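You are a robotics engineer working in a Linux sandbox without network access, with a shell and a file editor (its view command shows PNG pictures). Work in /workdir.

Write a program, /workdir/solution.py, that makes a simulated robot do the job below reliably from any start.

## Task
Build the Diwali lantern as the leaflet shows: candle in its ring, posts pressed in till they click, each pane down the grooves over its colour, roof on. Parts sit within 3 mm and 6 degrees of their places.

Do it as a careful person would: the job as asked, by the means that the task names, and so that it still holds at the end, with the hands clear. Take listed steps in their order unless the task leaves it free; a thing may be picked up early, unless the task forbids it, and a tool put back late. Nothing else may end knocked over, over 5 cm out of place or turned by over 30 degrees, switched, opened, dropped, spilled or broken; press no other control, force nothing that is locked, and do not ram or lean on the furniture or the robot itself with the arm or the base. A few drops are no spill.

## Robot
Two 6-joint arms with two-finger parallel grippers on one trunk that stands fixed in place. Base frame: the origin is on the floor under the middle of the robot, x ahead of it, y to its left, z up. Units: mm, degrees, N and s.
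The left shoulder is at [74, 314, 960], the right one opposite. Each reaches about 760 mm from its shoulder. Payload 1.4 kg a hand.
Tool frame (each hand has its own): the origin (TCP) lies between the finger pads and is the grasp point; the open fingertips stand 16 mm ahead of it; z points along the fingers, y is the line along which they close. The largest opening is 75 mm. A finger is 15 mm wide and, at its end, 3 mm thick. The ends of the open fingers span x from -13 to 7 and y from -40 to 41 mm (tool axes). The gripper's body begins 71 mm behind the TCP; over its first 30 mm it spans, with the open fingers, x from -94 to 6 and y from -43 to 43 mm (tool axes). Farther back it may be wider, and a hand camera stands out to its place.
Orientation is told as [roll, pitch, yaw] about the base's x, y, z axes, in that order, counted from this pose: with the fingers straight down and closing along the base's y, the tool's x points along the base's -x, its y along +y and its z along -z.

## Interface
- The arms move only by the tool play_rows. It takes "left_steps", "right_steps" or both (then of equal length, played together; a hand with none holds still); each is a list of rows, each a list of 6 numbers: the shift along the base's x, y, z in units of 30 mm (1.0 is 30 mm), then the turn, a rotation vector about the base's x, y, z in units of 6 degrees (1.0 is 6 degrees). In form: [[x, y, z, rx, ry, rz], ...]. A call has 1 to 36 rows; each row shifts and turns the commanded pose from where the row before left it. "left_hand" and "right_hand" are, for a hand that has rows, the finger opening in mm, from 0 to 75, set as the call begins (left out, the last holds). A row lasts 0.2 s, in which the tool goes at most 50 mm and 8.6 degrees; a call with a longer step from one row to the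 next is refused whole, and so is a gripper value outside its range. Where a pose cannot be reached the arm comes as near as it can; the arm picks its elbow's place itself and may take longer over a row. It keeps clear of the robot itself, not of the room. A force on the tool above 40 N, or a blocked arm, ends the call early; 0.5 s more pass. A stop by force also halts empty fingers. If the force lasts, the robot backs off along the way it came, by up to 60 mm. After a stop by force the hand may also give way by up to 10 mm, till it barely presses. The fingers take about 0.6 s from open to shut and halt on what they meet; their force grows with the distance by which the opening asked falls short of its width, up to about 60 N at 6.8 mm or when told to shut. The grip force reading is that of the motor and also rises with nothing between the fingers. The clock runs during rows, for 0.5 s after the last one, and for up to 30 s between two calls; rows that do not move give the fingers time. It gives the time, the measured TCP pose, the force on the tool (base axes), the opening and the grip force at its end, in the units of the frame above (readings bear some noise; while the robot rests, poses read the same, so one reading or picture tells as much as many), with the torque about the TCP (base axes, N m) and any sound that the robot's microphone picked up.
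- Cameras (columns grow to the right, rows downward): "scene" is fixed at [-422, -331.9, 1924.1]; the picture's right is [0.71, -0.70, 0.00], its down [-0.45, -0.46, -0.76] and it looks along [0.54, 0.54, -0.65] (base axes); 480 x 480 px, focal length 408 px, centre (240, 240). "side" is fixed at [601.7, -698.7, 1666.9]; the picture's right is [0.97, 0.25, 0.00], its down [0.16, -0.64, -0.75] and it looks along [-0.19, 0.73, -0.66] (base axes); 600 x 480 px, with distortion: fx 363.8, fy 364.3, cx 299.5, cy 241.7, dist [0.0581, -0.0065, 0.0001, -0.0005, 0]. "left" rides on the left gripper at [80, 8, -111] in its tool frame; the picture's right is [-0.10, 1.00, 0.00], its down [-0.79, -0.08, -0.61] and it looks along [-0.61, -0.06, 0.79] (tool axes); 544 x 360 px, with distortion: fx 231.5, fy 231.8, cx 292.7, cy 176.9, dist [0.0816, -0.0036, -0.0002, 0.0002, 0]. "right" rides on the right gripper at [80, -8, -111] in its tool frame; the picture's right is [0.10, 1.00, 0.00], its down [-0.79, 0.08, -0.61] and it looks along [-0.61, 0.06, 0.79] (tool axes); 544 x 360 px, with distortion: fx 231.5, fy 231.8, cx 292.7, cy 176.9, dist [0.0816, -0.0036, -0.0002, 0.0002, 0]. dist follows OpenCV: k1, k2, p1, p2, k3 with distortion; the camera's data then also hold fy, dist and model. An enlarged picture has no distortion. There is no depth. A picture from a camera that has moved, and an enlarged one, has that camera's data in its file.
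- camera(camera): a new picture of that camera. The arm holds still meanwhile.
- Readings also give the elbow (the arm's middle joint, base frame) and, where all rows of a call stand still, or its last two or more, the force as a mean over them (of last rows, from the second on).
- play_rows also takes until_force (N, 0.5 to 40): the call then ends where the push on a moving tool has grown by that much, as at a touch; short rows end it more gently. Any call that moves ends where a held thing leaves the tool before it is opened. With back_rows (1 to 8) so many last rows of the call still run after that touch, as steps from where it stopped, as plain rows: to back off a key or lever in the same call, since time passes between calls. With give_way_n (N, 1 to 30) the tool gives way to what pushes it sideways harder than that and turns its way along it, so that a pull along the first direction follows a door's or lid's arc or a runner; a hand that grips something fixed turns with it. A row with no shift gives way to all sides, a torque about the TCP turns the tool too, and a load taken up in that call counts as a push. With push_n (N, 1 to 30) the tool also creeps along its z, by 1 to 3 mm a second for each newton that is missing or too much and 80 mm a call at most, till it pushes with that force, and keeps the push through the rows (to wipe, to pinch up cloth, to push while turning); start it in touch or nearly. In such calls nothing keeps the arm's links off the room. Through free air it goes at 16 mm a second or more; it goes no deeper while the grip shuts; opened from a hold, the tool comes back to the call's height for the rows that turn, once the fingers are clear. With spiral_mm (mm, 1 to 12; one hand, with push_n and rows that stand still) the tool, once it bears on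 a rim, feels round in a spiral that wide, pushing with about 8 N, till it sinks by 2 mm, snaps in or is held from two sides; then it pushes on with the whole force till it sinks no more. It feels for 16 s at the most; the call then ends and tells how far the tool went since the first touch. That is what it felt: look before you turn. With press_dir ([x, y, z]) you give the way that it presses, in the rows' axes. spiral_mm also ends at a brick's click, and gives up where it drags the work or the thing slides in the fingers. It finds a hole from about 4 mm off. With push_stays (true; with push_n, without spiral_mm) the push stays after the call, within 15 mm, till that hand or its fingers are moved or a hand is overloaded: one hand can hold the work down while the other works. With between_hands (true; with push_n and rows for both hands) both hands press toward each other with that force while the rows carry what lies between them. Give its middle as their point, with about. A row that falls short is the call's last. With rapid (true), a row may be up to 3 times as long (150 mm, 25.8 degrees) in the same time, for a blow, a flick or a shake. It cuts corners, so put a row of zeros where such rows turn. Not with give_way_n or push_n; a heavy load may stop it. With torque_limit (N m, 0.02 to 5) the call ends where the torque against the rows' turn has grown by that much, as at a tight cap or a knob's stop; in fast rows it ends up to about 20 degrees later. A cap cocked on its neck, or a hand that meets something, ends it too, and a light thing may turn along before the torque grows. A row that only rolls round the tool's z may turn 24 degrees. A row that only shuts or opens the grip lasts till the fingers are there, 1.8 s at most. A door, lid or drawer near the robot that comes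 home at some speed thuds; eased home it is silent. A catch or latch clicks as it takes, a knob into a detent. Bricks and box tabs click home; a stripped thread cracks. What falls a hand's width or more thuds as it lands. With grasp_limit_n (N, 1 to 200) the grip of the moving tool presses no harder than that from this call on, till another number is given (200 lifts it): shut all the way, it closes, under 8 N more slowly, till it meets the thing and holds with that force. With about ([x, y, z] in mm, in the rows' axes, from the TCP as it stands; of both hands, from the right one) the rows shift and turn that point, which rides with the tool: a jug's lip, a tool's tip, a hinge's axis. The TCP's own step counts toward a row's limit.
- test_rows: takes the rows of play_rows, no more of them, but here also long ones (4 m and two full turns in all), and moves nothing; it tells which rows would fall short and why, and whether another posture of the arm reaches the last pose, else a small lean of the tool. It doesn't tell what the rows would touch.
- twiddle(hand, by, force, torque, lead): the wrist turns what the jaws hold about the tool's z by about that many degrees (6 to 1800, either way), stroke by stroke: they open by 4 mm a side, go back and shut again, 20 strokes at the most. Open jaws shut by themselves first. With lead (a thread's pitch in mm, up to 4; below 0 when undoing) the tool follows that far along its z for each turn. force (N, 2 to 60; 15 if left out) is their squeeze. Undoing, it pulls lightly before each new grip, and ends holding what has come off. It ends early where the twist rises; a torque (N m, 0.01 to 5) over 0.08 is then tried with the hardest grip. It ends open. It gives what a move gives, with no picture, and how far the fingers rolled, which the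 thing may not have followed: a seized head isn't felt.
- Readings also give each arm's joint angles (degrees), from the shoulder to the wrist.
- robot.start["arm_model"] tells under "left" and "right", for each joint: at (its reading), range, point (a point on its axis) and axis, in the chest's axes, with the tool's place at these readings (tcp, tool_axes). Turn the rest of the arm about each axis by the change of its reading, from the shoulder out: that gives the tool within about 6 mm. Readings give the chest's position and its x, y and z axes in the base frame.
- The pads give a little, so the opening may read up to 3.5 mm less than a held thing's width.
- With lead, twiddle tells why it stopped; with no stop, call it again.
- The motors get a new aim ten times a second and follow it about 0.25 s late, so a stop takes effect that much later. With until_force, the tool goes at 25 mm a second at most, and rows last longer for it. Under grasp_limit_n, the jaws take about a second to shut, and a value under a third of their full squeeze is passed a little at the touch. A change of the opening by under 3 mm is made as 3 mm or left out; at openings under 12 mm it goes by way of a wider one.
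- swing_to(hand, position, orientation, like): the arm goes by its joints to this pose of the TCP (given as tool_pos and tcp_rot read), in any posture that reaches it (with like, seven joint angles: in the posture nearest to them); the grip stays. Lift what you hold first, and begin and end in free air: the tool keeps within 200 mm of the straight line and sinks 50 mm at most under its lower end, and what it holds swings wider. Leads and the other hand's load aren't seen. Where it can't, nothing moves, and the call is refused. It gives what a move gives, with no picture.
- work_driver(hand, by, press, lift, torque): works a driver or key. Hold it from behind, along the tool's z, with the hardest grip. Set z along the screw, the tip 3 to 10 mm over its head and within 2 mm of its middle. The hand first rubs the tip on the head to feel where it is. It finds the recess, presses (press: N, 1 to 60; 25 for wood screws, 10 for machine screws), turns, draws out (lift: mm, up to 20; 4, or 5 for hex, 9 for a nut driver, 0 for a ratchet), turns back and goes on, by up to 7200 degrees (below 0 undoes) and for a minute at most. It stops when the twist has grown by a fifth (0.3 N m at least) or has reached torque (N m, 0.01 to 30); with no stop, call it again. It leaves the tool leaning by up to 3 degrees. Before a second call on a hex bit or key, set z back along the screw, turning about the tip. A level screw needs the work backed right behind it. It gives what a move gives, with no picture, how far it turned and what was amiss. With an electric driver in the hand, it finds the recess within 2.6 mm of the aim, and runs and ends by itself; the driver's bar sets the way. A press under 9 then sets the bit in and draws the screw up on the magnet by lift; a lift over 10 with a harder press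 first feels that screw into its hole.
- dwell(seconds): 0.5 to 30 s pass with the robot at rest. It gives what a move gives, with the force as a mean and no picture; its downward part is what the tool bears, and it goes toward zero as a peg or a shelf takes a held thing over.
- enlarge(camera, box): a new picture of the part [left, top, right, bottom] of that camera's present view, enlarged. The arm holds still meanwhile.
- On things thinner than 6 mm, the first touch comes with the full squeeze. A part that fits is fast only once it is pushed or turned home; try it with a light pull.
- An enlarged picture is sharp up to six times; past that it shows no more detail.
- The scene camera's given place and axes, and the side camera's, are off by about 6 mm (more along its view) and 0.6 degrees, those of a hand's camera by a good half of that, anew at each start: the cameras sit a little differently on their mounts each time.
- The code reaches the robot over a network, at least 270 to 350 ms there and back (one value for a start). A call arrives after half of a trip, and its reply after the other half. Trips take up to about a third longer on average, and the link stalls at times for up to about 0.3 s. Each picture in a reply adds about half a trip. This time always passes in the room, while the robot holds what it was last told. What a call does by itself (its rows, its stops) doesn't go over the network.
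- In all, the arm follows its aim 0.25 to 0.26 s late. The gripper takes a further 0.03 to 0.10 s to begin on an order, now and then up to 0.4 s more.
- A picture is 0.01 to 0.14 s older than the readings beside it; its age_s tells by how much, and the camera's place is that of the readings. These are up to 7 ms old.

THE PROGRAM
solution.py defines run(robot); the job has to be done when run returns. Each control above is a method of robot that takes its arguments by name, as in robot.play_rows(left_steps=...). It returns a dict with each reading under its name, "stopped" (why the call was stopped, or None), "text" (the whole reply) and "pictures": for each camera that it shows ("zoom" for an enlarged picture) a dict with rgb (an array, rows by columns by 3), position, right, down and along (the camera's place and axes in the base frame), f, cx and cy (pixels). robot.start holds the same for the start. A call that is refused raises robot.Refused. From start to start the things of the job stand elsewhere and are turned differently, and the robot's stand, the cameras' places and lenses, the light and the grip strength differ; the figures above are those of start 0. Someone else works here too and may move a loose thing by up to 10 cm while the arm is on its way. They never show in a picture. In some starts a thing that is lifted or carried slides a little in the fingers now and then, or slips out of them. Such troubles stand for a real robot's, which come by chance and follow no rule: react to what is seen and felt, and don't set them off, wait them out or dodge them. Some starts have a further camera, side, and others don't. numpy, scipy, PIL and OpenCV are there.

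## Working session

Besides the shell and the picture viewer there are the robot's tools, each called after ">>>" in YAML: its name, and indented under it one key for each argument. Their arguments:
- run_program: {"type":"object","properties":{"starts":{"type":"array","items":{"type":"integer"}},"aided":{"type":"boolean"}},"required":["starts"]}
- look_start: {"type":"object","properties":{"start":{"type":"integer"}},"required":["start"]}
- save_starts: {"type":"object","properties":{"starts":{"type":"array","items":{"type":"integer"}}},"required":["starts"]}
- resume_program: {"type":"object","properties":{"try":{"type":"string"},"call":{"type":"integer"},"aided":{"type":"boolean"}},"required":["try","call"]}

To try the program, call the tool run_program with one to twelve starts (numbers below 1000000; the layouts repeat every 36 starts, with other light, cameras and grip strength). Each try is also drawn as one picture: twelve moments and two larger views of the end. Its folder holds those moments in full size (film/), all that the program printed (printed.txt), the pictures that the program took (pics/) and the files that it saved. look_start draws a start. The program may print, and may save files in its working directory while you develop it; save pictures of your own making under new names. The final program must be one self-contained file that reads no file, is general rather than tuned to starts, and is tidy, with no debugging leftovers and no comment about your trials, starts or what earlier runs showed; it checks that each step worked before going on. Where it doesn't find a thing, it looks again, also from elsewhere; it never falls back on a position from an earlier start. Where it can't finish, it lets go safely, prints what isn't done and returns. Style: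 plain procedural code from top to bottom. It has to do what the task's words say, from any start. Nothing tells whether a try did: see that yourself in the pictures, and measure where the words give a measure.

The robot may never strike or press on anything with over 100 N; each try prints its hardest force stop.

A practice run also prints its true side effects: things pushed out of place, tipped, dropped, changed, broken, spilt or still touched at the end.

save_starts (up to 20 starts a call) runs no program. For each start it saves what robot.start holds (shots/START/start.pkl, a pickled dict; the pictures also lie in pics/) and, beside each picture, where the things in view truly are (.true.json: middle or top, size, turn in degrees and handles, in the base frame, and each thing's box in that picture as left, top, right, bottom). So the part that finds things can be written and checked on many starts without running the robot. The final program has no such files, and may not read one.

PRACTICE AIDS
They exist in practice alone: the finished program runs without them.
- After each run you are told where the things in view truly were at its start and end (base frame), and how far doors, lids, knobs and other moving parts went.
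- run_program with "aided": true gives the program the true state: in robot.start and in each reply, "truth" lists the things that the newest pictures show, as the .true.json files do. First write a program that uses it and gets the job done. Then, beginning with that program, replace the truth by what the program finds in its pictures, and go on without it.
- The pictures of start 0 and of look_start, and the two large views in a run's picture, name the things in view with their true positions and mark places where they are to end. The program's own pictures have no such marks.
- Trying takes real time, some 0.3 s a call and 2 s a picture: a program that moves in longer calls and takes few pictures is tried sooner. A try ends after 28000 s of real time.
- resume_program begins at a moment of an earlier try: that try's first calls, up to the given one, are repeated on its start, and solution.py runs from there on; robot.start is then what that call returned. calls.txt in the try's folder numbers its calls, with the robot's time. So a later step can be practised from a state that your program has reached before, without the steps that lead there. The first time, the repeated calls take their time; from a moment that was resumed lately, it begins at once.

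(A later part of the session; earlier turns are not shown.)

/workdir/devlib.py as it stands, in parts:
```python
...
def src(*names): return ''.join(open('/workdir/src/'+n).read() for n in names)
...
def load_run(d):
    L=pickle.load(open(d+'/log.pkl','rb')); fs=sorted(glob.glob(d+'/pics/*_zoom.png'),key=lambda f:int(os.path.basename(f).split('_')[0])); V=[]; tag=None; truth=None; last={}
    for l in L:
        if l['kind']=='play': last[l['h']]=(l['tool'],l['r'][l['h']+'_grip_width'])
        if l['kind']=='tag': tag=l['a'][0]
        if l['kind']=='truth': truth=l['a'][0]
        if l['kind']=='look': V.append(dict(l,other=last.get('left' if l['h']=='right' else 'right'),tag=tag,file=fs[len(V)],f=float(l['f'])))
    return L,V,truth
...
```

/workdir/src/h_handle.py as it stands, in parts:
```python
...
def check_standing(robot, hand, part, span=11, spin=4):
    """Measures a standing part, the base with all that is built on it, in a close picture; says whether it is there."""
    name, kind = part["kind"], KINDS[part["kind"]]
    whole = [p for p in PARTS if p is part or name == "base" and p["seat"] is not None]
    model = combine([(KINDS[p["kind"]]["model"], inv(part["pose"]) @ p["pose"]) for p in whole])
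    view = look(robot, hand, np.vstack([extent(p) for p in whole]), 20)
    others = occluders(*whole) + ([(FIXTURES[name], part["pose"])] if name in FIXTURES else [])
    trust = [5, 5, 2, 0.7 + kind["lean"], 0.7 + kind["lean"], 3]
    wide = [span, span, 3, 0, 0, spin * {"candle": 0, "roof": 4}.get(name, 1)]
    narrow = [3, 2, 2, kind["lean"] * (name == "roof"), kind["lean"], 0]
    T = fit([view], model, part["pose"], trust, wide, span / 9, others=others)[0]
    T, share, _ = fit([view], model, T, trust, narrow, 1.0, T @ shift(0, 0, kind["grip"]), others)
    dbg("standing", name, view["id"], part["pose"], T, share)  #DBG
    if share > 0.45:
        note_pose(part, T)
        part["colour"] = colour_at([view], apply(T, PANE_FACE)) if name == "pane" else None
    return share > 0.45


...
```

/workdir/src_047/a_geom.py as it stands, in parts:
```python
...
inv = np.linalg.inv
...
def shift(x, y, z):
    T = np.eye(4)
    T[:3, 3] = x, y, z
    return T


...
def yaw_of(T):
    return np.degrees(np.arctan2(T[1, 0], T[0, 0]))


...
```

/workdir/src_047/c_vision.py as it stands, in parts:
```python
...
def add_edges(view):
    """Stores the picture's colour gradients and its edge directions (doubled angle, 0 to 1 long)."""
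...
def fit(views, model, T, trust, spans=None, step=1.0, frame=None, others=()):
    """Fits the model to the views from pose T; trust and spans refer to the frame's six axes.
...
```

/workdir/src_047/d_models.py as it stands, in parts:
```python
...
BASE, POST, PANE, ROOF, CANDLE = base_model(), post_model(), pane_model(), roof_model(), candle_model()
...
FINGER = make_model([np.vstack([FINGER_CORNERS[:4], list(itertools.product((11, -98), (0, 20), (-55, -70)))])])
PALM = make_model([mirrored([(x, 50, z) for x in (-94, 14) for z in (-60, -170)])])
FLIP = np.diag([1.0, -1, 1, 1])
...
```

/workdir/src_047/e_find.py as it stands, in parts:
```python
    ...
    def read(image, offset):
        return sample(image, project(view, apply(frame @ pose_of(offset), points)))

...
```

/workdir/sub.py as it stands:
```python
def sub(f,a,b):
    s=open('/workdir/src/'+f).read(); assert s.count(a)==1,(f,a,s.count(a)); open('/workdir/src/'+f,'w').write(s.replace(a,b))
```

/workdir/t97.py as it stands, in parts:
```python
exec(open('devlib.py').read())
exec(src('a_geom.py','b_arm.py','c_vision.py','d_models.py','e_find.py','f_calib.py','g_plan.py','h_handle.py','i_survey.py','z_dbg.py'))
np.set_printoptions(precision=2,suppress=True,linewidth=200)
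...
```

```bash
cd /workdir; cat devlib.py | head -50; cat > t103.py <<'E'
import sys,glob,time
exec(open('devlib.py').read())
exec(src('a_geom.py','b_arm.py','c_vision.py','d_models.py','e_find.py','g_plan.py','z_dbg.py'))
for d in sorted(glob.glob('runs/04[568]_*')):
    try: L,V,t=load_run(d)
    except Exception as e: print(d,e); continue
    s=[l['a'] for l in L if l['kind']=='standing' and l['a'][0]=='roof']
    if not s: continue
    _,i,P,T0,sh=s[0]; v=V[i]; view=dict(rgb=cv2.cvtColor(cv2.imread(v['file']),cv2.COLOR_BGR2RGB),pose=v['pose'],f=float(v['f']),centre=v['centre'],hand=[])
    half=shift(0,v['width']/2,0); view['hand']=[(m,inv(v['mount'])@T) for m,T in [(FINGER,half),(FINGER,FLIP@half),(PALM,np.eye(4))]]
    add_edges(view); t0=time.time()
    trust=[5,5,2,5.7,5.7,3]
    T=fit([view],ROOF,P,trust,[11,11,3,0,0,16],11/9)[0]
    T,share,_=fit([view],ROOF,T,trust,[3,2,2,5,5,0],1.0,T@shift(0,0,58))
    print(d[5:],'guess yaw %.0f  old %.1f %.2f new %.1f %.2f  moved %s  %.1fs'%(yaw_of(P),yaw_of(T0),sh,yaw_of(T),share,(T-T0)[:3,3].round(1),time.time()-t0))
E
python t103.py
```

```text
import sys,json,pickle,glob,os
def src(*names): return ''.join(open('/workdir/src/'+n).read() for n in names)
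def view_from(f):
    f=f.replace('.png',''); j=json.load(open(f+'.json')); rgb=cv2.cvtColor(cv2.imread(f+'.png'),cv2.COLOR_BGR2RGB)
    if 'dist' in j:
        K=np.array([[j['f'],0,j['cx']],[0,j['fy'],j['cy']],[0,0,1]]); K2=K.copy(); K2[1,1]=K[0,0]; rgb=cv2.undistort(rgb,K,np.array(j['dist']),None,K2)
    T=np.eye(4); u,_,v=np.linalg.svd(np.array([j['right'],j['down'],j['along']]).T); T[:3,:3]=u@v; T[:3,3]=j['position']
    V=dict(rgb=rgb,pose=T,f=j['f'],centre=np.array([j['cx'],j['cy']]),hand=[]); add_edges(V); return V
def draw(view,items,s=2,others=()):
    im=cv2.resize(view['rgb'],None,fx=s,fy=s,interpolation=cv2.INTER_CUBIC)
    for m,T,*col in items:
        p,d=visible(view,m,T,others)
        if not len(p): continue
        uv,n=outline(view,T,p,d); g,c=nearest_edges(view,uv,n,1.5)
        for q,nn,gg,cc in zip(uv,n,g,c):
            t=np.array([nn[1],-nn[0]])*1.5/s; a,b=[tuple((((q+k*t)+.5)*s*16-8).astype(int).tolist()) for k in(-1,1)]
            cv2.line(im,a,b,col[0] if col else ((0,255,255) if abs(gg)<1 and cc>.2 else (0,0,255)),1,cv2.LINE_AA,4)
    return im
def save(f,im): cv2.imwrite(f,cv2.cvtColor(np.clip(im,0,255).astype(np.uint8),cv2.COLOR_RGB2BGR))
def tile(ims,cols,f='/workdir/v/a.png'):
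    h=max(i.shape[0] for i in ims); w=max(i.shape[1] for i in ims); W=np.zeros((h*((len(ims)+cols-1)//cols),w*cols,3),np.uint8)
    for k,i in enumerate(ims): W[k//cols*h:k//cols*h+i.shape[0],k%cols*w:k%cols*w+i.shape[1]]=i
    save(f,W)
def load_run(d):
    L=pickle.load(open(d+'/log.pkl','rb')); fs=sorted(glob.glob(d+'/pics/*_zoom.png'),key=lambda f:int(os.path.basename(f).split('_')[0])); V=[]; tag=None; truth=None; last={}
    for l in L:
        if l['kind']=='play': last[l['h']]=(l['tool'],l['r'][l['h']+'_grip_width'])
        if l['kind']=='tag': tag=l['a'][0]
        if l['kind']=='truth': truth=l['a'][0]
        if l['kind']=='look': V.append(dict(l,other=last.get('left' if l['h']=='right' else 'right'),tag=tag,file=fs[len(V)],f=float(l['f'])))
    return L,V,truth
def ready(v):
    if 'rgb' not in v:
        v['rgb']=cv2.cvtColor(cv2.imread(v['file']),cv2.COLOR_BGR2RGB); half=shift(0,v['width']/2,0)
        v['hand']=[(m,inv(v['mount'])@T) for m,T in [(FINGER,half),(FINGER,FLIP@half),(PALM,np.eye(4))]]; add_edges(v)
        if v.get('other'): half=shift(0,v['other'][1]/2,0); v['hand']+=[(m,inv(v['pose'])@v['other'][0]@T) for m,T in [(FINGER,half),(FINGER,FLIP@half),(PALM,np.eye(4))]]
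    return v
def pairs(kind,runs,every=1):
    out=[]
    for r in runs:
      for d in sorted(glob.glob('runs/'+r+'*')):
        L,V,truth=load_run(d); M=[l['a'] for l in L if l['kind']=='measure']
        todo=[(a,b) for a,b in zip(M[::2],M[1::2]) if a[0]==kind and min(a[5],b[5])>.5 and b[4]>.4][::every]
        for a,b in todo:
            out.append(dict(run=d,ids=(a[1],b[1]),views=[dict(ready(dict(V[m[1]])),pose=inv(m[3])@V[m[1]]['pose']) for m in (a,b)],T=inv(a[3])@a[2],T0=inv(a[3])@a[2]))
            for v in out[-1]['views']: del v['field']
    return out
def things(t,n): return sorted([x for x in t if n in x['name']],key=lambda t:t['centre'])
def paramfit(fn,p,items,rounds=4,prior=2.0,trust=(15,15,15,4,4,4),radius=0.7):
    """items: dicts with views (list), T"""
045_start109 guess yaw 30  old 28.9 0.79 new 28.9 0.79  moved [-0. -0.  0.]  0.4s
045_start110 guess yaw 50  old 44.1 0.75 new 44.1 0.75  moved [ 0.  0. -0.]  0.4s
045_start112 guess yaw 40  old 37.8 0.81 new 37.8 0.81  moved [-0. -0.  0.]  0.4s
045_start113 guess yaw 10  old 11.0 0.81 new 11.0 0.81  moved [-0. -0.  0.]  0.3s
045_start114 guess yaw 50  old 54.5 0.76 new 54.5 0.76  moved [ 0. -0. -0.]  0.4s
045_start115 guess yaw 40  old 38.9 0.35 new 22.6 0.78  moved [ 0.3  0.2 -0.6]  0.3s
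045_start116 guess yaw 10  old 10.1 0.88 new 10.1 0.88  moved [-0. -0.  0.]  0.3s
045_start117 guess yaw 50  old 51.1 0.81 new 51.1 0.81  moved [ 0. -0. -0.]  0.3s
045_start118 guess yaw 10  old 12.3 0.81 new 12.3 0.81  moved [-0.  0.  0.]  0.3s
045_start63 guess yaw 50  old 55.1 0.75 new 55.1 0.75  moved [-0. -0.  0.]  0.3s
045_start65 guess yaw 40  old 40.8 0.74 new 40.8 0.74  moved [-0. -0.  0.]  0.3s
046_start111 guess yaw 20  old 16.8 0.85 new 16.8 0.85  moved [0. 0. 0.]  0.4s
046_start119 guess yaw 10  old 14.4 0.81 new 14.4 0.81  moved [ 0. -0. -0.]  0.4s
046_start120 guess yaw 50  old 56.9 0.80 new 56.9 0.80  moved [ 0.  0. -0.]  0.4s
046_start121 guess yaw 30  old 25.4 0.71 new 25.4 0.71  moved [0. 0. 0.]  0.3s
046_start122 guess yaw 50  old 45.3 0.79 new 45.3 0.79  moved [0. 0. 0.]  0.4s
046_start124 guess yaw 50  old 58.2 0.83 new 58.2 0.83  moved [-0.  0. -0.]  0.3s
046_start125 guess yaw 10  old 16.7 0.84 new 16.7 0.84  moved [-0.  0.  0.]  0.3s
046_start126 guess yaw 10  old 7.6 0.87 new 7.6 0.87  moved [ 0.  0. -0.]  0.3s
046_start128 guess yaw 40  old 36.8 0.83 new 36.8 0.83  moved [ 0. -0. -0.]  0.3s
046_start129 guess yaw 30  old 25.3 0.70 new 25.3 0.70  moved [-0.  0.  0.]  0.3s
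046_start130 guess yaw 30  old 29.5 0.84 new 29.5 0.84  moved [-0.  0.  0.]  0.3s
046_start131 guess yaw 20  old 17.7 0.80 new 17.7 0.80  moved [-0. -0. -0.]  0.4s
048_start132 guess yaw 40  old 39.9 0.39 new 28.2 0.76  moved [ 0.7  0.  -0.5]  0.4s
048_start159 guess yaw 10  old 12.7 0.84 new 12.7 0.84  moved [-0. -0.  0.]  0.4s
048_start169 guess yaw 30  old 26.1 0.83 new 26.1 0.83  moved [-0.  0.  0.]  0.3s
```

```bash
cd /workdir; python - <<'E'
from sub import sub
sub('h_handle.py','''spin * {"candle": 0, "roof": 4}.get(name, 1)]''','''{"candle": 0, "roof": 30}.get(name, spin)]''')
E
sed -i 's/\[11,11,3,0,0,16\]/[11,11,3,0,0,30]/' t103.py; python t103.py | awk '{d=$6-$9; if (d>0.5||d<-0.5) print}'; ./mk.sh; cp -r src src_050
```

```text
045_start115 guess yaw 40  old 38.9 0.35 new 22.6 0.78  moved [ 0.3  0.2 -0.6]  0.6s
048_start132 guess yaw 40  old 39.9 0.39 new 28.2 0.76  moved [ 0.7  0.  -0.5]  0.5s
1952 solution.py
```

>>> run_program:
  starts: [195,210,205,181,182,183,184,185,186,187,188,189]

```text
start 195: the program ran to its end; ended at 1019 s after 574 calls; force stops 0; side effects: none; picture: runs/050_start195/film.png
truly, at the start (base frame, mm): lantern base middle [488.0, -95.0, 764.0], turned 131.0 degrees; battery candle middle [489.0, 218.0, 784.0], turned 178.0 degrees; pink lantern pane middle [396.0, -286.0, 807.0], turned -90.0 degrees; yellow lantern pane middle [496.0, -286.0, 807.0], turned -90.0 degrees; green lantern pane middle [546.0, -286.0, 807.0], turned -90.0 degrees; pink lantern pane middle [596.0, -286.0, 807.0], turned -90.0 degrees; yellow lantern pane middle [646.0, -286.0, 807.0], turned -90.0 degrees; green lantern pane middle [446.0, -286.0, 807.0], turned -90.0 degrees; lantern roof middle [485.0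, -492.0, 790.0], turned 73.0 degrees; lantern post middle [451.0, 49.0, 818.0], turned -90.0 degrees; lantern post middle [521.0, 49.0, 818.0], turned -90.0 degrees; lantern post middle [591.0, 49.0, 818.0], turned -90.0 degrees; lantern post middle [451.0, 109.0, 818.0], turned -90.0 degrees; lantern post middle [521.0, 109.0, 818.0], turned -90.0 degrees; lantern post middle [591.0, 109.0, 818.0], turned -90.0 degrees; teacloth middle [545.0, 383.0, 768.0], its own corners [[512.0, 368.0, 745.0], [581.0, 312.0, 746.0], [625.0, 452.0, 746.0], [455.0, 435.0, 746.0]], 29% lying open
truly, at the end (base frame, mm): lantern base middle [437.0, -84.0, 764.0], turned 143.0 degrees; battery candle middle [438.0, -84.0, 798.0], turned 139.0 degrees; pink lantern pane middle [381.0, -108.0, 821.0], turned -67.0 degrees; yellow lantern pane middle [430.0, -144.0, 821.0], turned -7.0 degrees; green lantern pane middle [486.0, -120.0, 821.0], turned -127.0 degrees; pink lantern pane middle [493.0, -60.0, 821.0], turned -67.0 degrees; yellow lantern pane middle [444.0, -24.0, 821.0], turned -7.0 degrees; green lantern pane middle [389.0, -48.0, 821.0], turned -127.0 degrees; lantern roof middle [437.0, -83.0, 907.0], turned 143.0 degrees; lantern post middle [507.0, -92.0, 818.0], turned -96.0 degrees; lantern post middle [479.0, -28.0, 818.0], turned -97.0 degrees; lantern post middle [410.0, -20.0, 818.0], turned -96.0 degrees; lantern post middle [465.0, -148.0, 818.0], turned -37.0 degrees; lantern post middle [395.0, -140.0, 818.0], turned -96.0 degrees; lantern post middle [368.0, -76.0, 818.0], turned -97.0 degrees; teacloth middle [545.0, 383.0, 768.0], its own corners [[512.0, 368.0, 745.0], [581.0, 312.0, 746.0], [625.0, 452.0, 746.0], [455.0, 435.0, 746.0]], 29% lying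 open
The lantern is built.

start 210: the program ran to its end; ended at 870 s after 488 calls; force stops 0; side effects: none; picture: runs/050_start210/film.png
truly, at the start (base frame, mm): lantern base middle [481.0, -78.0, 764.0], turned 82.0 degrees; battery candle middle [450.0, 222.0, 784.0], turned 178.0 degrees; pink lantern pane middle [396.0, -286.0, 807.0], turned -90.0 degrees; yellow lantern pane middle [496.0, -286.0, 807.0], turned -90.0 degrees; green lantern pane middle [546.0, -286.0, 807.0], turned -90.0 degrees; pink lantern pane middle [596.0, -286.0, 807.0], turned -90.0 degrees; yellow lantern pane middle [646.0, -286.0, 807.0], turned -90.0 degrees; green lantern pane middle [446.0, -286.0, 807.0], turned -90.0 degrees; lantern roof middle [532.0, -457.0, 790.0], turned -13.0 degrees; lantern post middle [451.0, 49.0, 818.0], turned -90.0 degrees; lantern post middle [521.0, 49.0, 818.0], turned -90.0 degrees; lantern post middle [591.0, 49.0, 818.0], turned -90.0 degrees; lantern post middle [451.0, 109.0, 818.0], turned -90.0 degrees; lantern post middle [521.0, 109.0, 818.0], turned -90.0 degrees; lantern post middle [591.0, 109.0, 818.0], turned -90.0 degrees; teacloth middle [545.0, 383.0, 768.0], its own corners [[512.0, 368.0, 745.0], [581.0, 312.0, 746.0], [625.0, 452.0, 746.0], [455.0, 435.0, 746.0]], 29% lying open
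truly, at the end (base frame, mm): lantern base middle [438.0, -85.0, 764.0], turned 84.0 degrees; battery candle middle [438.0, -85.0, 798.0], turned 144.0 degrees; pink lantern pane middle [389.0, -49.0, 821.0], turned -126.0 degrees; yellow lantern pane middle [383.0, -110.0, 821.0], turned -66.0 degrees; green lantern pane middle [443.0, -24.0, 821.0], turned -6.0 degrees; pink lantern pane middle [487.0, -120.0, 821.0], turned -126.0 degrees; yellow lantern pane middle [493.0, -59.0, 821.0], turned -66.0 degrees; green lantern pane middle [432.0, -145.0, 821.0], turned -6.0 degrees; lantern roof middle [437.0, -84.0, 907.0], turned 24.0 degrees; lantern post middle [507.0, -92.0, 818.0], turned -96.0 degrees; lantern post middle [479.0, -28.0, 818.0], turned -96.0 degrees; lantern post middle [409.0, -21.0, 818.0], turned -96.0 degrees; lantern post middle [466.0, -149.0, 818.0], turned -36.0 degrees; lantern post middle [397.0, -141.0, 818.0], turned -36.0 degrees; lantern post middle [368.0, -78.0, 818.0], turned -96.0 degrees; teacloth middle [545.0, 383.0, 768.0], its own corners [[512.0, 368.0, 745.0], [581.0, 312.0, 746.0], [625.0, 452.0, 746.0], [455.0, 435.0, 746.0]], 29% lying open
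The lantern is built.

start 205: the program ran to its end; ended at 923 s after 526 calls; force stops 0; side effects: none; picture: runs/050_start205/film.png
truly, at the start (base frame, mm): lantern base middle [526.0, 128.0, 764.0], turned 165.0 degrees; battery candle middle [426.0, 408.0, 784.0], turned 4.0 degrees; pink lantern pane middle [396.0, -86.0, 807.0], turned -90.0 degrees; yellow lantern pane middle [496.0, -86.0, 807.0], turned -90.0 degrees; green lantern pane middle [546.0, -86.0, 807.0], turned -90.0 degrees; pink lantern pane middle [596.0, -86.0, 807.0], turned -90.0 degrees; yellow lantern pane middle [646.0, -86.0, 807.0], turned -90.0 degrees; green lantern pane middle [446.0, -86.0, 807.0], turned -90.0 degrees; lantern roof middle [469.0, -260.0, 790.0], turned -153.0 degrees; lantern post middle [451.0, 249.0, 818.0], turned -90.0 degrees; lantern post middle [521.0, 249.0, 818.0], turned -90.0 degrees; lantern post middle [591.0, 249.0, 818.0], turned -90.0 degrees; lantern post middle [451.0, 309.0, 818.0], turned -90.0 degrees; lantern post middle [521.0, 309.0, 818.0], turned -90.0 degrees; lantern post middle [591.0, 309.0, 818.0], turned -90.0 degrees; cream parts board middle [521.0, 79.0, 759.0], turned -90.0 degrees
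truly, at the end (base frame, mm): lantern base middle [437.0, 68.0, 764.0], turned 160.0 degrees; battery candle middle [438.0, 68.0, 798.0], turned 13.0 degrees; pink lantern pane middle [390.0, 29.0, 821.0], turned -50.0 degrees; yellow lantern pane middle [448.0, 9.0, 821.0], turned 10.0 degrees; green lantern pane middle [494.0, 48.0, 821.0], turned -110.0 degrees; pink lantern pane middle [484.0, 107.0, 821.0], turned -50.0 degrees; yellow lantern pane middle [427.0, 127.0, 821.0], turned 10.0 degrees; green lantern pane middle [381.0, 89.0, 821.0], turned -110.0 degrees; lantern roof middle [437.0, 69.0, 907.0], turned -140.0 degrees; lantern post middle [506.0, 80.0, 818.0], turned -81.0 degrees; lantern post middle [461.0, 134.0, 818.0], turned -80.0 degrees; lantern post middle [392.0, 122.0, 818.0], turned -80.0 degrees; lantern post middle [482.0, 14.0, 818.0], turned -80.0 degrees; lantern post middle [414.0, 2.0, 818.0], turned -80.0 degrees; lantern post middle [368.0, 56.0, 818.0], turned -80.0 degrees; teacloth middle [545.0, 583.0, 768.0], its own corners [[512.0, 568.0, 745.0], [581.0, 512.0, 746.0], [625.0, 652.0, 746.0], [455.0, 635.0, 746.0]], 29% lying open
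Trying again: the candle is not where it was
The lantern is built.

start 181: the program ran to its end; ended at 877 s after 477 calls; force stops 0; side effects: none; picture: runs/050_start181/film.png
truly, at the start (base frame, mm): lantern base middle [494.0, 148.0, 764.0], turned 93.0 degrees; battery candle middle [393.0, 400.0, 784.0], turned 145.0 degrees; pink lantern pane middle [346.0, -86.0, 807.0], turned -90.0 degrees; yellow lantern pane middle [446.0, -86.0, 807.0], turned -90.0 degrees; green lantern pane middle [496.0, -86.0, 807.0], turned -90.0 degrees; pink lantern pane middle [546.0, -86.0, 807.0], turned -90.0 degrees; yellow lantern pane middle [596.0, -86.0, 807.0], turned -90.0 degrees; green lantern pane middle [396.0, -86.0, 807.0], turned -90.0 degrees; lantern roof middle [501.0, -252.0, 790.0], turned 30.0 degrees; lantern post middle [401.0, 249.0, 818.0], turned -90.0 degrees; lantern post middle [471.0, 249.0, 818.0], turned -90.0 degrees; lantern post middle [541.0, 249.0, 818.0], turned -90.0 degrees; lantern post middle [401.0, 309.0, 818.0], turned -90.0 degrees; lantern post middle [471.0, 309.0, 818.0], turned -90.0 degrees; lantern post middle [541.0, 309.0, 818.0], turned -90.0 degrees; teacloth middle [495.0, 583.0, 768.0], its own corners [[462.0, 568.0, 745.0], [531.0, 512.0, 746.0], [575.0, 652.0, 746.0], [405.0, 635.0, 746.0]], 29% lying open
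truly, at the end (base frame, mm): lantern base middle [394.0, 70.0, 764.0], turned 103.0 degrees; battery candle middle [394.0, 69.0, 798.0], turned 96.0 degrees; pink lantern pane middle [336.0, 87.0, 821.0], turned -107.0 degrees; yellow lantern pane middle [350.0, 28.0, 821.0], turned -47.0 degrees; green lantern pane middle [380.0, 129.0, 821.0], turned 13.0 degrees; pink lantern pane middle [451.0, 51.0, 821.0], turned -107.0 degrees; yellow lantern pane middle [438.0, 111.0, 821.0], turned -47.0 degrees; green lantern pane middle [407.0, 11.0, 821.0], turned 13.0 degrees; lantern roof middle [393.0, 70.0, 907.0], turned 43.0 degrees; lantern post middle [462.0, 85.0, 818.0], turned -78.0 degrees; lantern post middle [414.0, 137.0, 818.0], turned -77.0 degrees; lantern post middle [346.0, 121.0, 818.0], turned -78.0 degrees; lantern post middle [441.0, 18.0, 818.0], turned -77.0 degrees; lantern post middle [373.0, 3.0, 818.0], turned -77.0 degrees; lantern post middle [325.0, 54.0, 818.0], turned -78.0 degrees; teacloth middle [495.0, 583.0, 768.0], its own corners [[462.0, 568.0, 745.0], [531.0, 512.0, 746.0], [575.0, 652.0, 746.0], [405.0, 635.0, 746.0]], 29% lying open
Trying again: the fingers missed the roof
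The lantern is built.

start 182: the program ran to its end; ended at 812 s after 445 calls; force stops 0; side effects: none; picture: runs/050_start182/film.png
truly, at the start (base frame, mm): lantern base middle [445.0, 0.0, 764.0], turned -85.0 degrees; battery candle middle [357.0, 238.0, 784.0], turned 45.0 degrees; pink lantern pane middle [296.0, -236.0, 807.0], turned -90.0 degrees; yellow lantern pane middle [396.0, -236.0, 807.0], turned -90.0 degrees; green lantern pane middle [446.0, -236.0, 807.0], turned -90.0 degrees; pink lantern pane middle [496.0, -236.0, 807.0], turned -90.0 degrees; yellow lantern pane middle [546.0, -236.0, 807.0], turned -90.0 degrees; green lantern pane middle [346.0, -236.0, 807.0], turned -90.0 degrees; lantern roof middle [458.0, -404.0, 790.0], turned 45.0 degrees; lantern post middle [351.0, 99.0, 818.0], turned -90.0 degrees; lantern post middle [421.0, 99.0, 818.0], turned -90.0 degrees; lantern post middle [491.0, 99.0, 818.0], turned -90.0 degrees; lantern post middle [351.0, 159.0, 818.0], turned -90.0 degrees; lantern post middle [421.0, 159.0, 818.0], turned -90.0 degrees; lantern post middle [491.0, 159.0, 818.0], turned -90.0 degrees; cream parts board middle [421.0, -71.0, 759.0], turned -90.0 degrees
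truly, at the end (base frame, mm): lantern base middle [346.0, -30.0, 764.0], turned -80.0 degrees; battery candle middle [346.0, -30.0, 798.0], turned -6.0 degrees; pink lantern pane middle [289.0, -9.0, 821.0], turned -110.0 degrees; yellow lantern pane middle [300.0, -70.0, 821.0], turned -50.0 degrees; green lantern pane middle [335.0, 29.0, 821.0], turned 10.0 degrees; pink lantern pane middle [403.0, -50.0, 821.0], turned -110.0 degrees; yellow lantern pane middle [392.0, 9.0, 821.0], turned -50.0 degrees; green lantern pane middle [357.0, -89.0, 821.0], turned 10.0 degrees; lantern roof middle [346.0, -30.0, 907.0], turned 100.0 degrees; lantern post middle [415.0, -18.0, 818.0], turned -80.0 degrees; lantern post middle [370.0, 36.0, 818.0], turned -80.0 degrees; lantern post middle [301.0, 23.0, 818.0], turned -81.0 degrees; lantern post middle [391.0, -84.0, 818.0], turned -80.0 degrees; lantern post middle [322.0, -96.0, 818.0], turned -80.0 degrees; lantern post middle [277.0, -43.0, 818.0], turned -140.0 degrees; teacloth middle [445.0, 433.0, 768.0], its own corners [[412.0, 418.0, 745.0], [481.0, 362.0, 746.0], [525.0, 502.0, 746.0], [355.0, 485.0, 746.0]], 29% lying open
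The lantern is built.

start 183: the program ran to its end; ended at 823 s after 471 calls; force stops 0; side effects: none; picture: runs/050_start183/film.png
truly, at the start (base frame, mm): lantern base middle [320.0, 122.0, 764.0], turned -1.0 degrees; battery candle middle [285.0, 410.0, 784.0], turned 160.0 degrees; pink lantern pane middle [243.0, -88.0, 807.0], turned -90.0 degrees; yellow lantern pane middle [343.0, -88.0, 807.0], turned -90.0 degrees; green lantern pane middle [393.0, -88.0, 807.0], turned -90.0 degrees; pink lantern pane middle [443.0, -88.0, 807.0], turned -90.0 degrees; yellow lantern pane middle [493.0, -88.0, 807.0], turned -90.0 degrees; green lantern pane middle [293.0, -88.0, 807.0], turned -90.0 degrees; lantern roof middle [378.0, -296.0, 790.0], turned -104.0 degrees; lantern post middle [297.0, 247.0, 818.0], turned -90.0 degrees; lantern post middle [367.0, 247.0, 818.0], turned -90.0 degrees; lantern post middle [437.0, 247.0, 818.0], turned -90.0 degrees; lantern post middle [297.0, 307.0, 818.0], turned -90.0 degrees; lantern post middle [367.0, 307.0, 818.0], turned -90.0 degrees; lantern post middle [437.0, 307.0, 818.0], turned -90.0 degrees; cream parts board middle [367.0, 77.0, 759.0], turned -90.0 degrees
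truly, at the end (base frame, mm): lantern base middle [348.0, 59.0, 764.0], turned -14.0 degrees; battery candle middle [348.0, 59.0, 798.0], turned 72.0 degrees; pink lantern pane middle [306.0, 15.0, 821.0], turned -44.0 degrees; yellow lantern pane middle [364.0, 1.0, 821.0], turned 16.0 degrees; green lantern pane middle [406.0, 45.0, 821.0], turned -104.0 degrees; pink lantern pane middle [390.0, 103.0, 821.0], turned -44.0 degrees; yellow lantern pane middle [330.0, 117.0, 821.0], turned 16.0 degrees; green lantern pane middle [289.0, 73.0, 821.0], turned -104.0 degrees; lantern roof middle [348.0, 60.0, 907.0], turned -74.0 degrees; lantern post middle [415.0, 79.0, 818.0], turned -14.0 degrees; lantern post middle [364.0, 127.0, 818.0], turned -74.0 degrees; lantern post middle [297.0, 108.0, 818.0], turned -74.0 degrees; lantern post middle [398.0, 11.0, 818.0], turned 167.0 degrees; lantern post middle [331.0, -9.0, 818.0], turned 106.0 degrees; lantern post middle [280.0, 40.0, 818.0], turned -74.0 degrees; teacloth middle [395.0, 583.0, 768.0], its own corners [[362.0, 568.0, 745.0], [431.0, 512.0, 746.0], [475.0, 652.0, 746.0], [305.0, 635.0, 746.0]], 29% lying open
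The lantern is built.

start 184: the program ran to its end; ended at 767 s after 427 calls; force stops 0; side effects: none; picture: runs/050_start184/film.png
truly, at the start (base frame, mm): lantern base middle [491.0, 10.0, 764.0], turned 180.0 degrees; battery candle middle [387.0, 391.0, 784.0], turned -118.0 degrees; pink lantern pane middle [346.0, -136.0, 807.0], turned -90.0 degrees; yellow lantern pane middle [446.0, -136.0, 807.0], turned -90.0 degrees; green lantern pane middle [496.0, -136.0, 807.0], turned -90.0 degrees; pink lantern pane middle [546.0, -136.0, 807.0], turned -90.0 degrees; yellow lantern pane middle [596.0, -136.0, 807.0], turned -90.0 degrees; green lantern pane middle [396.0, -136.0, 807.0], turned -90.0 degrees; lantern roof middle [455.0, -289.0, 790.0], turned -79.0 degrees; lantern post middle [401.0, 199.0, 818.0], turned -90.0 degrees; lantern post middle [471.0, 199.0, 818.0], turned -90.0 degrees; lantern post middle [541.0, 199.0, 818.0], turned -90.0 degrees; lantern post middle [401.0, 259.0, 818.0], turned -90.0 degrees; lantern post middle [471.0, 259.0, 818.0], turned -90.0 degrees; lantern post middle [541.0, 259.0, 818.0], turned -90.0 degrees; teacloth middle [495.0, 533.0, 768.0], its own corners [[462.0, 518.0, 745.0], [531.0, 462.0, 746.0], [575.0, 602.0, 746.0], [405.0, 585.0, 746.0]], 29% lying open
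truly, at the end (base frame, mm): lantern base middle [385.0, 11.0, 764.0], turned 158.0 degrees; battery candle middle [386.0, 11.0, 798.0], turned -173.0 degrees; pink lantern pane middle [338.0, -26.0, 821.0], turned -52.0 degrees; yellow lantern pane middle [394.0, -48.0, 821.0], turned 8.0 degrees; green lantern pane middle [441.0, -11.0, 821.0], turned -112.0 degrees; pink lantern pane middle [432.0, 49.0, 821.0], turned -52.0 degrees; yellow lantern pane middle [377.0, 71.0, 821.0], turned 8.0 degrees; green lantern pane middle [329.0, 35.0, 821.0], turned -112.0 degrees; lantern roof middle [385.0, 12.0, 907.0], turned -23.0 degrees; lantern post middle [454.0, 21.0, 818.0], turned -82.0 degrees; lantern post middle [412.0, 76.0, 818.0], turned -82.0 degrees; lantern post middle [342.0, 67.0, 818.0], turned -83.0 degrees; lantern post middle [428.0, -44.0, 818.0], turned -82.0 degrees; lantern post middle [359.0, -53.0, 818.0], turned -83.0 degrees; lantern post middle [316.0, 2.0, 818.0], turned -82.0 degrees; teacloth middle [495.0, 533.0, 768.0], its own corners [[462.0, 518.0, 745.0], [531.0, 462.0, 746.0], [575.0, 602.0, 746.0], [405.0, 585.0, 746.0]], 29% lying open
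The lantern is built.

start 185: the program ran to its end; ended at 793 s after 439 calls; force stops 0; side effects: none; picture: runs/050_start185/film.png
truly, at the start (base frame, mm): lantern base middle [467.0, -29.0, 764.0], turned -81.0 degrees; battery candle middle [419.0, 323.0, 784.0], turned -56.0 degrees; pink lantern pane middle [396.0, -186.0, 807.0], turned -90.0 degrees; yellow lantern pane middle [496.0, -186.0, 807.0], turned -90.0 degrees; green lantern pane middle [546.0, -186.0, 807.0], turned -90.0 degrees; pink lantern pane middle [596.0, -186.0, 807.0], turned -90.0 degrees; yellow lantern pane middle [646.0, -186.0, 807.0], turned -90.0 degrees; green lantern pane middle [446.0, -186.0, 807.0], turned -90.0 degrees; lantern roof middle [554.0, -346.0, 790.0], turned 131.0 degrees; lantern post middle [451.0, 149.0, 818.0], turned -90.0 degrees; lantern post middle [521.0, 149.0, 818.0], turned -90.0 degrees; lantern post middle [591.0, 149.0, 818.0], turned -90.0 degrees; lantern post middle [451.0, 209.0, 818.0], turned -90.0 degrees; lantern post middle [521.0, 209.0, 818.0], turned -90.0 degrees; lantern post middle [591.0, 209.0, 818.0], turned -90.0 degrees; teacloth middle [545.0, 483.0, 768.0], its own corners [[512.0, 468.0, 745.0], [581.0, 412.0, 746.0], [625.0, 552.0, 746.0], [455.0, 535.0, 746.0]], 29% lying open
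truly, at the end (base frame, mm): lantern base middle [445.0, -1.0, 764.0], turned -86.0 degrees; battery candle middle [445.0, 0.0, 798.0], turned -99.0 degrees; pink lantern pane middle [390.0, 26.0, 821.0], turned -116.0 degrees; yellow lantern pane middle [394.0, -34.0, 821.0], turned -56.0 degrees; green lantern pane middle [441.0, 60.0, 821.0], turned 4.0 degrees; pink lantern pane middle [499.0, -27.0, 821.0], turned -116.0 degrees; yellow lantern pane middle [494.0, 34.0, 821.0], turned -56.0 degrees; green lantern pane middle [449.0, -61.0, 821.0], turned 4.0 degrees; lantern roof middle [444.0, 0.0, 907.0], turned 154.0 degrees; lantern post middle [514.0, 4.0, 818.0], turned -86.0 degrees; lantern post middle [475.0, 62.0, 818.0], turned -86.0 degrees; lantern post middle [406.0, 58.0, 818.0], turned -86.0 degrees; lantern post middle [484.0, -59.0, 818.0], turned -26.0 degrees; lantern post middle [414.0, -63.0, 818.0], turned -146.0 degrees; lantern post middle [375.0, -5.0, 818.0], turned -86.0 degrees; teacloth middle [545.0, 483.0, 768.0], its own corners [[512.0, 468.0, 745.0], [581.0, 412.0, 746.0], [625.0, 552.0, 746.0], [455.0, 535.0, 746.0]], 29% lying open
The lantern is built.

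start 186: the program ran to its end; ended at 817 s after 471 calls; force stops 0; side effects: none; picture: runs/050_start186/film.png
truly, at the start (base frame, mm): lantern base middle [428.0, -64.0, 764.0], turned -63.0 degrees; battery candle middle [369.0, 251.0, 784.0], turned 81.0 degrees; pink lantern pane middle [346.0, -236.0, 807.0], turned -90.0 degrees; yellow lantern pane middle [446.0, -236.0, 807.0], turned -90.0 degrees; green lantern pane middle [496.0, -236.0, 807.0], turned -90.0 degrees; pink lantern pane middle [546.0, -236.0, 807.0], turned -90.0 degrees; yellow lantern pane middle [596.0, -236.0, 807.0], turned -90.0 degrees; green lantern pane middle [396.0, -236.0, 807.0], turned -90.0 degrees; lantern roof middle [479.0, -376.0, 790.0], turned -66.0 degrees; lantern post middle [401.0, 99.0, 818.0], turned -90.0 degrees; lantern post middle [471.0, 99.0, 818.0], turned -90.0 degrees; lantern post middle [541.0, 99.0, 818.0], turned -90.0 degrees; lantern post middle [401.0, 159.0, 818.0], turned -90.0 degrees; lantern post middle [471.0, 159.0, 818.0], turned -90.0 degrees; lantern post middle [541.0, 159.0, 818.0], turned -90.0 degrees; teacloth middle [495.0, 433.0, 768.0], its own corners [[462.0, 418.0, 745.0], [531.0, 362.0, 746.0], [575.0, 502.0, 746.0], [405.0, 485.0, 746.0]], 29% lying open
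truly, at the end (base frame, mm): lantern base middle [390.0, -37.0, 764.0], turned -86.0 degrees; battery candle middle [391.0, -37.0, 798.0], turned 55.0 degrees; pink lantern pane middle [336.0, -10.0, 821.0], turned -116.0 degrees; yellow lantern pane middle [340.0, -71.0, 821.0], turned -56.0 degrees; green lantern pane middle [387.0, 24.0, 821.0], turned 4.0 degrees; pink lantern pane middle [445.0, -64.0, 821.0], turned -116.0 degrees; yellow lantern pane middle [440.0, -3.0, 821.0], turned -56.0 degrees; green lantern pane middle [394.0, -97.0, 821.0], turned 4.0 degrees; lantern roof middle [390.0, -36.0, 907.0], turned -26.0 degrees; lantern post middle [460.0, -32.0, 818.0], turned -86.0 degrees; lantern post middle [421.0, 26.0, 818.0], turned -86.0 degrees; lantern post middle [351.0, 21.0, 818.0], turned -86.0 degrees; lantern post middle [430.0, -95.0, 818.0], turned -26.0 degrees; lantern post middle [360.0, -100.0, 818.0], turned -27.0 degrees; lantern post middle [321.0, -42.0, 818.0], turned -87.0 degrees; teacloth middle [495.0, 433.0, 768.0], its own corners [[462.0, 418.0, 745.0], [531.0, 362.0, 746.0], [575.0, 502.0, 746.0], [405.0, 485.0, 746.0]], 29% lying open
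The lantern is built.

start 187: the program ran to its end; ended at 836 s after 451 calls; force stops 0; side effects: none; picture: runs/050_start187/film.png
truly, at the start (base frame, mm): lantern base middle [417.0, -43.0, 764.0], turned 124.0 degrees; battery candle middle [473.0, 226.0, 784.0], turned 66.0 degrees; pink lantern pane middle [396.0, -236.0, 807.0], turned -90.0 degrees; yellow lantern pane middle [496.0, -236.0, 807.0], turned -90.0 degrees; green lantern pane middle [546.0, -236.0, 807.0], turned -90.0 degrees; pink lantern pane middle [596.0, -236.0, 807.0], turned -90.0 degrees; yellow lantern pane middle [646.0, -236.0, 807.0], turned -90.0 degrees; green lantern pane middle [446.0, -236.0, 807.0], turned -90.0 degrees; lantern roof middle [508.0, -393.0, 790.0], turned 142.0 degrees; lantern post middle [451.0, 99.0, 818.0], turned -90.0 degrees; lantern post middle [521.0, 99.0, 818.0], turned -90.0 degrees; lantern post middle [591.0, 99.0, 818.0], turned -90.0 degrees; lantern post middle [451.0, 159.0, 818.0], turned -90.0 degrees; lantern post middle [521.0, 159.0, 818.0], turned -90.0 degrees; lantern post middle [591.0, 159.0, 818.0], turned -90.0 degrees; teacloth middle [545.0, 433.0, 768.0], its own corners [[512.0, 418.0, 745.0], [581.0, 362.0, 746.0], [625.0, 502.0, 746.0], [455.0, 485.0, 746.0]], 29% lying open
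truly, at the end (base frame, mm): lantern base middle [438.0, -32.0, 764.0], turned 152.0 degrees; battery candle middle [439.0, -31.0, 798.0], turned -7.0 degrees; pink lantern pane middle [387.0, -64.0, 821.0], turned -58.0 degrees; yellow lantern pane middle [441.0, -92.0, 821.0], turned 2.0 degrees; green lantern pane middle [492.0, -60.0, 821.0], turned -118.0 degrees; pink lantern pane middle [489.0, 1.0, 821.0], turned -58.0 degrees; yellow lantern pane middle [435.0, 29.0, 821.0], turned 2.0 degrees; green lantern pane middle [384.0, -4.0, 821.0], turned -118.0 degrees; lantern roof middle [438.0, -31.0, 907.0], turned -148.0 degrees; lantern post middle [508.0, -29.0, 818.0], turned -88.0 degrees; lantern post middle [471.0, 30.0, 818.0], turned -88.0 degrees; lantern post middle [401.0, 28.0, 818.0], turned -88.0 degrees; lantern post middle [475.0, -91.0, 818.0], turned -28.0 degrees; lantern post middle [405.0, -94.0, 818.0], turned -88.0 degrees; lantern post middle [368.0, -34.0, 818.0], turned -148.0 degrees; teacloth middle [545.0, 433.0, 768.0], its own corners [[512.0, 418.0, 745.0], [581.0, 362.0, 746.0], [625.0, 502.0, 746.0], [455.0, 485.0, 746.0]], 29% lying open
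The lantern is built.

start 188: the program ran to its end; ended at 377 s after 189 calls; force stops 0; side effects: none; picture: runs/050_start188/film.png
truly, at the start (base frame, mm): lantern base middle [491.0, 90.0, 764.0], turned -94.0 degrees; battery candle middle [476.0, 338.0, 784.0], turned -105.0 degrees; pink lantern pane middle [394.0, -147.0, 807.0], turned -90.0 degrees; yellow lantern pane middle [494.0, -147.0, 807.0], turned -90.0 degrees; green lantern pane middle [544.0, -147.0, 807.0], turned -90.0 degrees; pink lantern pane middle [594.0, -147.0, 807.0], turned -90.0 degrees; yellow lantern pane middle [644.0, -147.0, 807.0], turned -90.0 degrees; green lantern pane middle [444.0, -147.0, 807.0], turned -90.0 degrees; lantern roof middle [434.0, -329.0, 790.0], turned 70.0 degrees; lantern post middle [449.0, 188.0, 818.0], turned -90.0 degrees; lantern post middle [519.0, 188.0, 818.0], turned -90.0 degrees; lantern post middle [589.0, 188.0, 818.0], turned -90.0 degrees; lantern post middle [449.0, 248.0, 818.0], turned -90.0 degrees; lantern post middle [519.0, 248.0, 818.0], turned -90.0 degrees; lantern post middle [589.0, 248.0, 818.0], turned -90.0 degrees; cream parts board middle [519.0, 18.0, 759.0], turned -90.0 degrees
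truly, at the end (base frame, mm): lantern base middle [438.0, 11.0, 764.0], turned -85.0 degrees; battery candle middle [521.0, 289.0, 784.0], turned -106.0 degrees; pink lantern pane middle [394.0, -148.0, 807.0], turned -90.0 degrees; yellow lantern pane middle [494.0, -148.0, 807.0], turned -90.0 degrees; green lantern pane middle [544.0, -148.0, 807.0], turned -90.0 degrees; pink lantern pane middle [594.0, -148.0, 807.0], turned -90.0 degrees; yellow lantern pane middle [644.0, -147.0, 807.0], turned -90.0 degrees; green lantern pane middle [444.0, -148.0, 807.0], turned -90.0 degrees; lantern roof middle [434.0, -330.0, 790.0], turned 70.0 degrees; lantern post middle [449.0, 187.0, 818.0], turned -90.0 degrees; lantern post middle [519.0, 187.0, 818.0], turned -90.0 degrees; lantern post middle [589.0, 187.0, 818.0], turned -90.0 degrees; lantern post middle [449.0, 247.0, 818.0], turned -90.0 degrees; lantern post middle [539.0, 241.0, 818.0], turned -104.0 degrees; lantern post middle [656.0, 220.0, 763.0], turned 38.0 degrees; teacloth middle [545.0, 533.0, 768.0], its own corners [[512.0, 518.0, 745.0], [581.0, 462.0, 746.0], [625.0, 602.0, 746.0], [455.0, 585.0, 746.0]], 29% lying open
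Trying again: the candle is not where it was
Trying again: the fingers missed the fallen candle
Trying again: the fingers missed the fallen candle
Trying again: no hand can reach the fallen candle
Trying again: no hand can reach the fallen candle
Stopped: no hand can reach the fallen candle. Not done: candle, post, post, post, post, post, post, pane, pane, pane, pane, pane, pane, roof.

start 189: the program ran to its end; ended at 904 s after 494 calls; force stops 0; side effects: none; picture: runs/050_start189/film.png
truly, at the start (base frame, mm): lantern base middle [478.0, -7.0, 764.0], turned 96.0 degrees; battery candle middle [410.0, 223.0, 784.0], turned 151.0 degrees; pink lantern pane middle [343.0, -240.0, 807.0], turned -90.0 degrees; yellow lantern pane middle [443.0, -241.0, 807.0], turned -90.0 degrees; green lantern pane middle [493.0, -241.0, 807.0], turned -90.0 degrees; pink lantern pane middle [543.0, -241.0, 807.0], turned -90.0 degrees; yellow lantern pane middle [593.0, -241.0, 807.0], turned -90.0 degrees; green lantern pane middle [393.0, -241.0, 807.0], turned -90.0 degrees; lantern roof middle [407.0, -443.0, 790.0], turned 111.0 degrees; lantern post middle [399.0, 94.0, 818.0], turned -90.0 degrees; lantern post middle [469.0, 94.0, 818.0], turned -90.0 degrees; lantern post middle [539.0, 94.0, 818.0], turned -90.0 degrees; lantern post middle [399.0, 154.0, 818.0], turned -90.0 degrees; lantern post middle [469.0, 154.0, 818.0], turned -90.0 degrees; lantern post middle [539.0, 154.0, 818.0], turned -90.0 degrees; cream parts board middle [469.0, -76.0, 759.0], turned -90.0 degrees
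truly, at the end (base frame, mm): lantern base middle [383.0, -43.0, 764.0], turned 94.0 degrees; battery candle middle [384.0, -43.0, 798.0], turned -171.0 degrees; pink lantern pane middle [329.0, -16.0, 821.0], turned -116.0 degrees; yellow lantern pane middle [333.0, -76.0, 821.0], turned -56.0 degrees; green lantern pane middle [380.0, 18.0, 821.0], turned 4.0 degrees; pink lantern pane middle [438.0, -70.0, 821.0], turned -116.0 degrees; yellow lantern pane middle [433.0, -8.0, 821.0], turned -56.0 degrees; green lantern pane middle [387.0, -103.0, 821.0], turned 4.0 degrees; lantern roof middle [383.0, -42.0, 907.0], turned 154.0 degrees; lantern post middle [453.0, -38.0, 818.0], turned -86.0 degrees; lantern post middle [414.0, 20.0, 818.0], turned -86.0 degrees; lantern post middle [344.0, 15.0, 818.0], turned -86.0 degrees; lantern post middle [423.0, -101.0, 818.0], turned -26.0 degrees; lantern post middle [353.0, -106.0, 818.0], turned -26.0 degrees; lantern post middle [314.0, -48.0, 818.0], turned -146.0 degrees; teacloth middle [495.0, 433.0, 768.0], its own corners [[462.0, 418.0, 745.0], [531.0, 362.0, 746.0], [575.0, 502.0, 746.0], [405.0, 485.0, 746.0]], 29% lying open
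Trying again: the candle is not where it was
The lantern is built.
```

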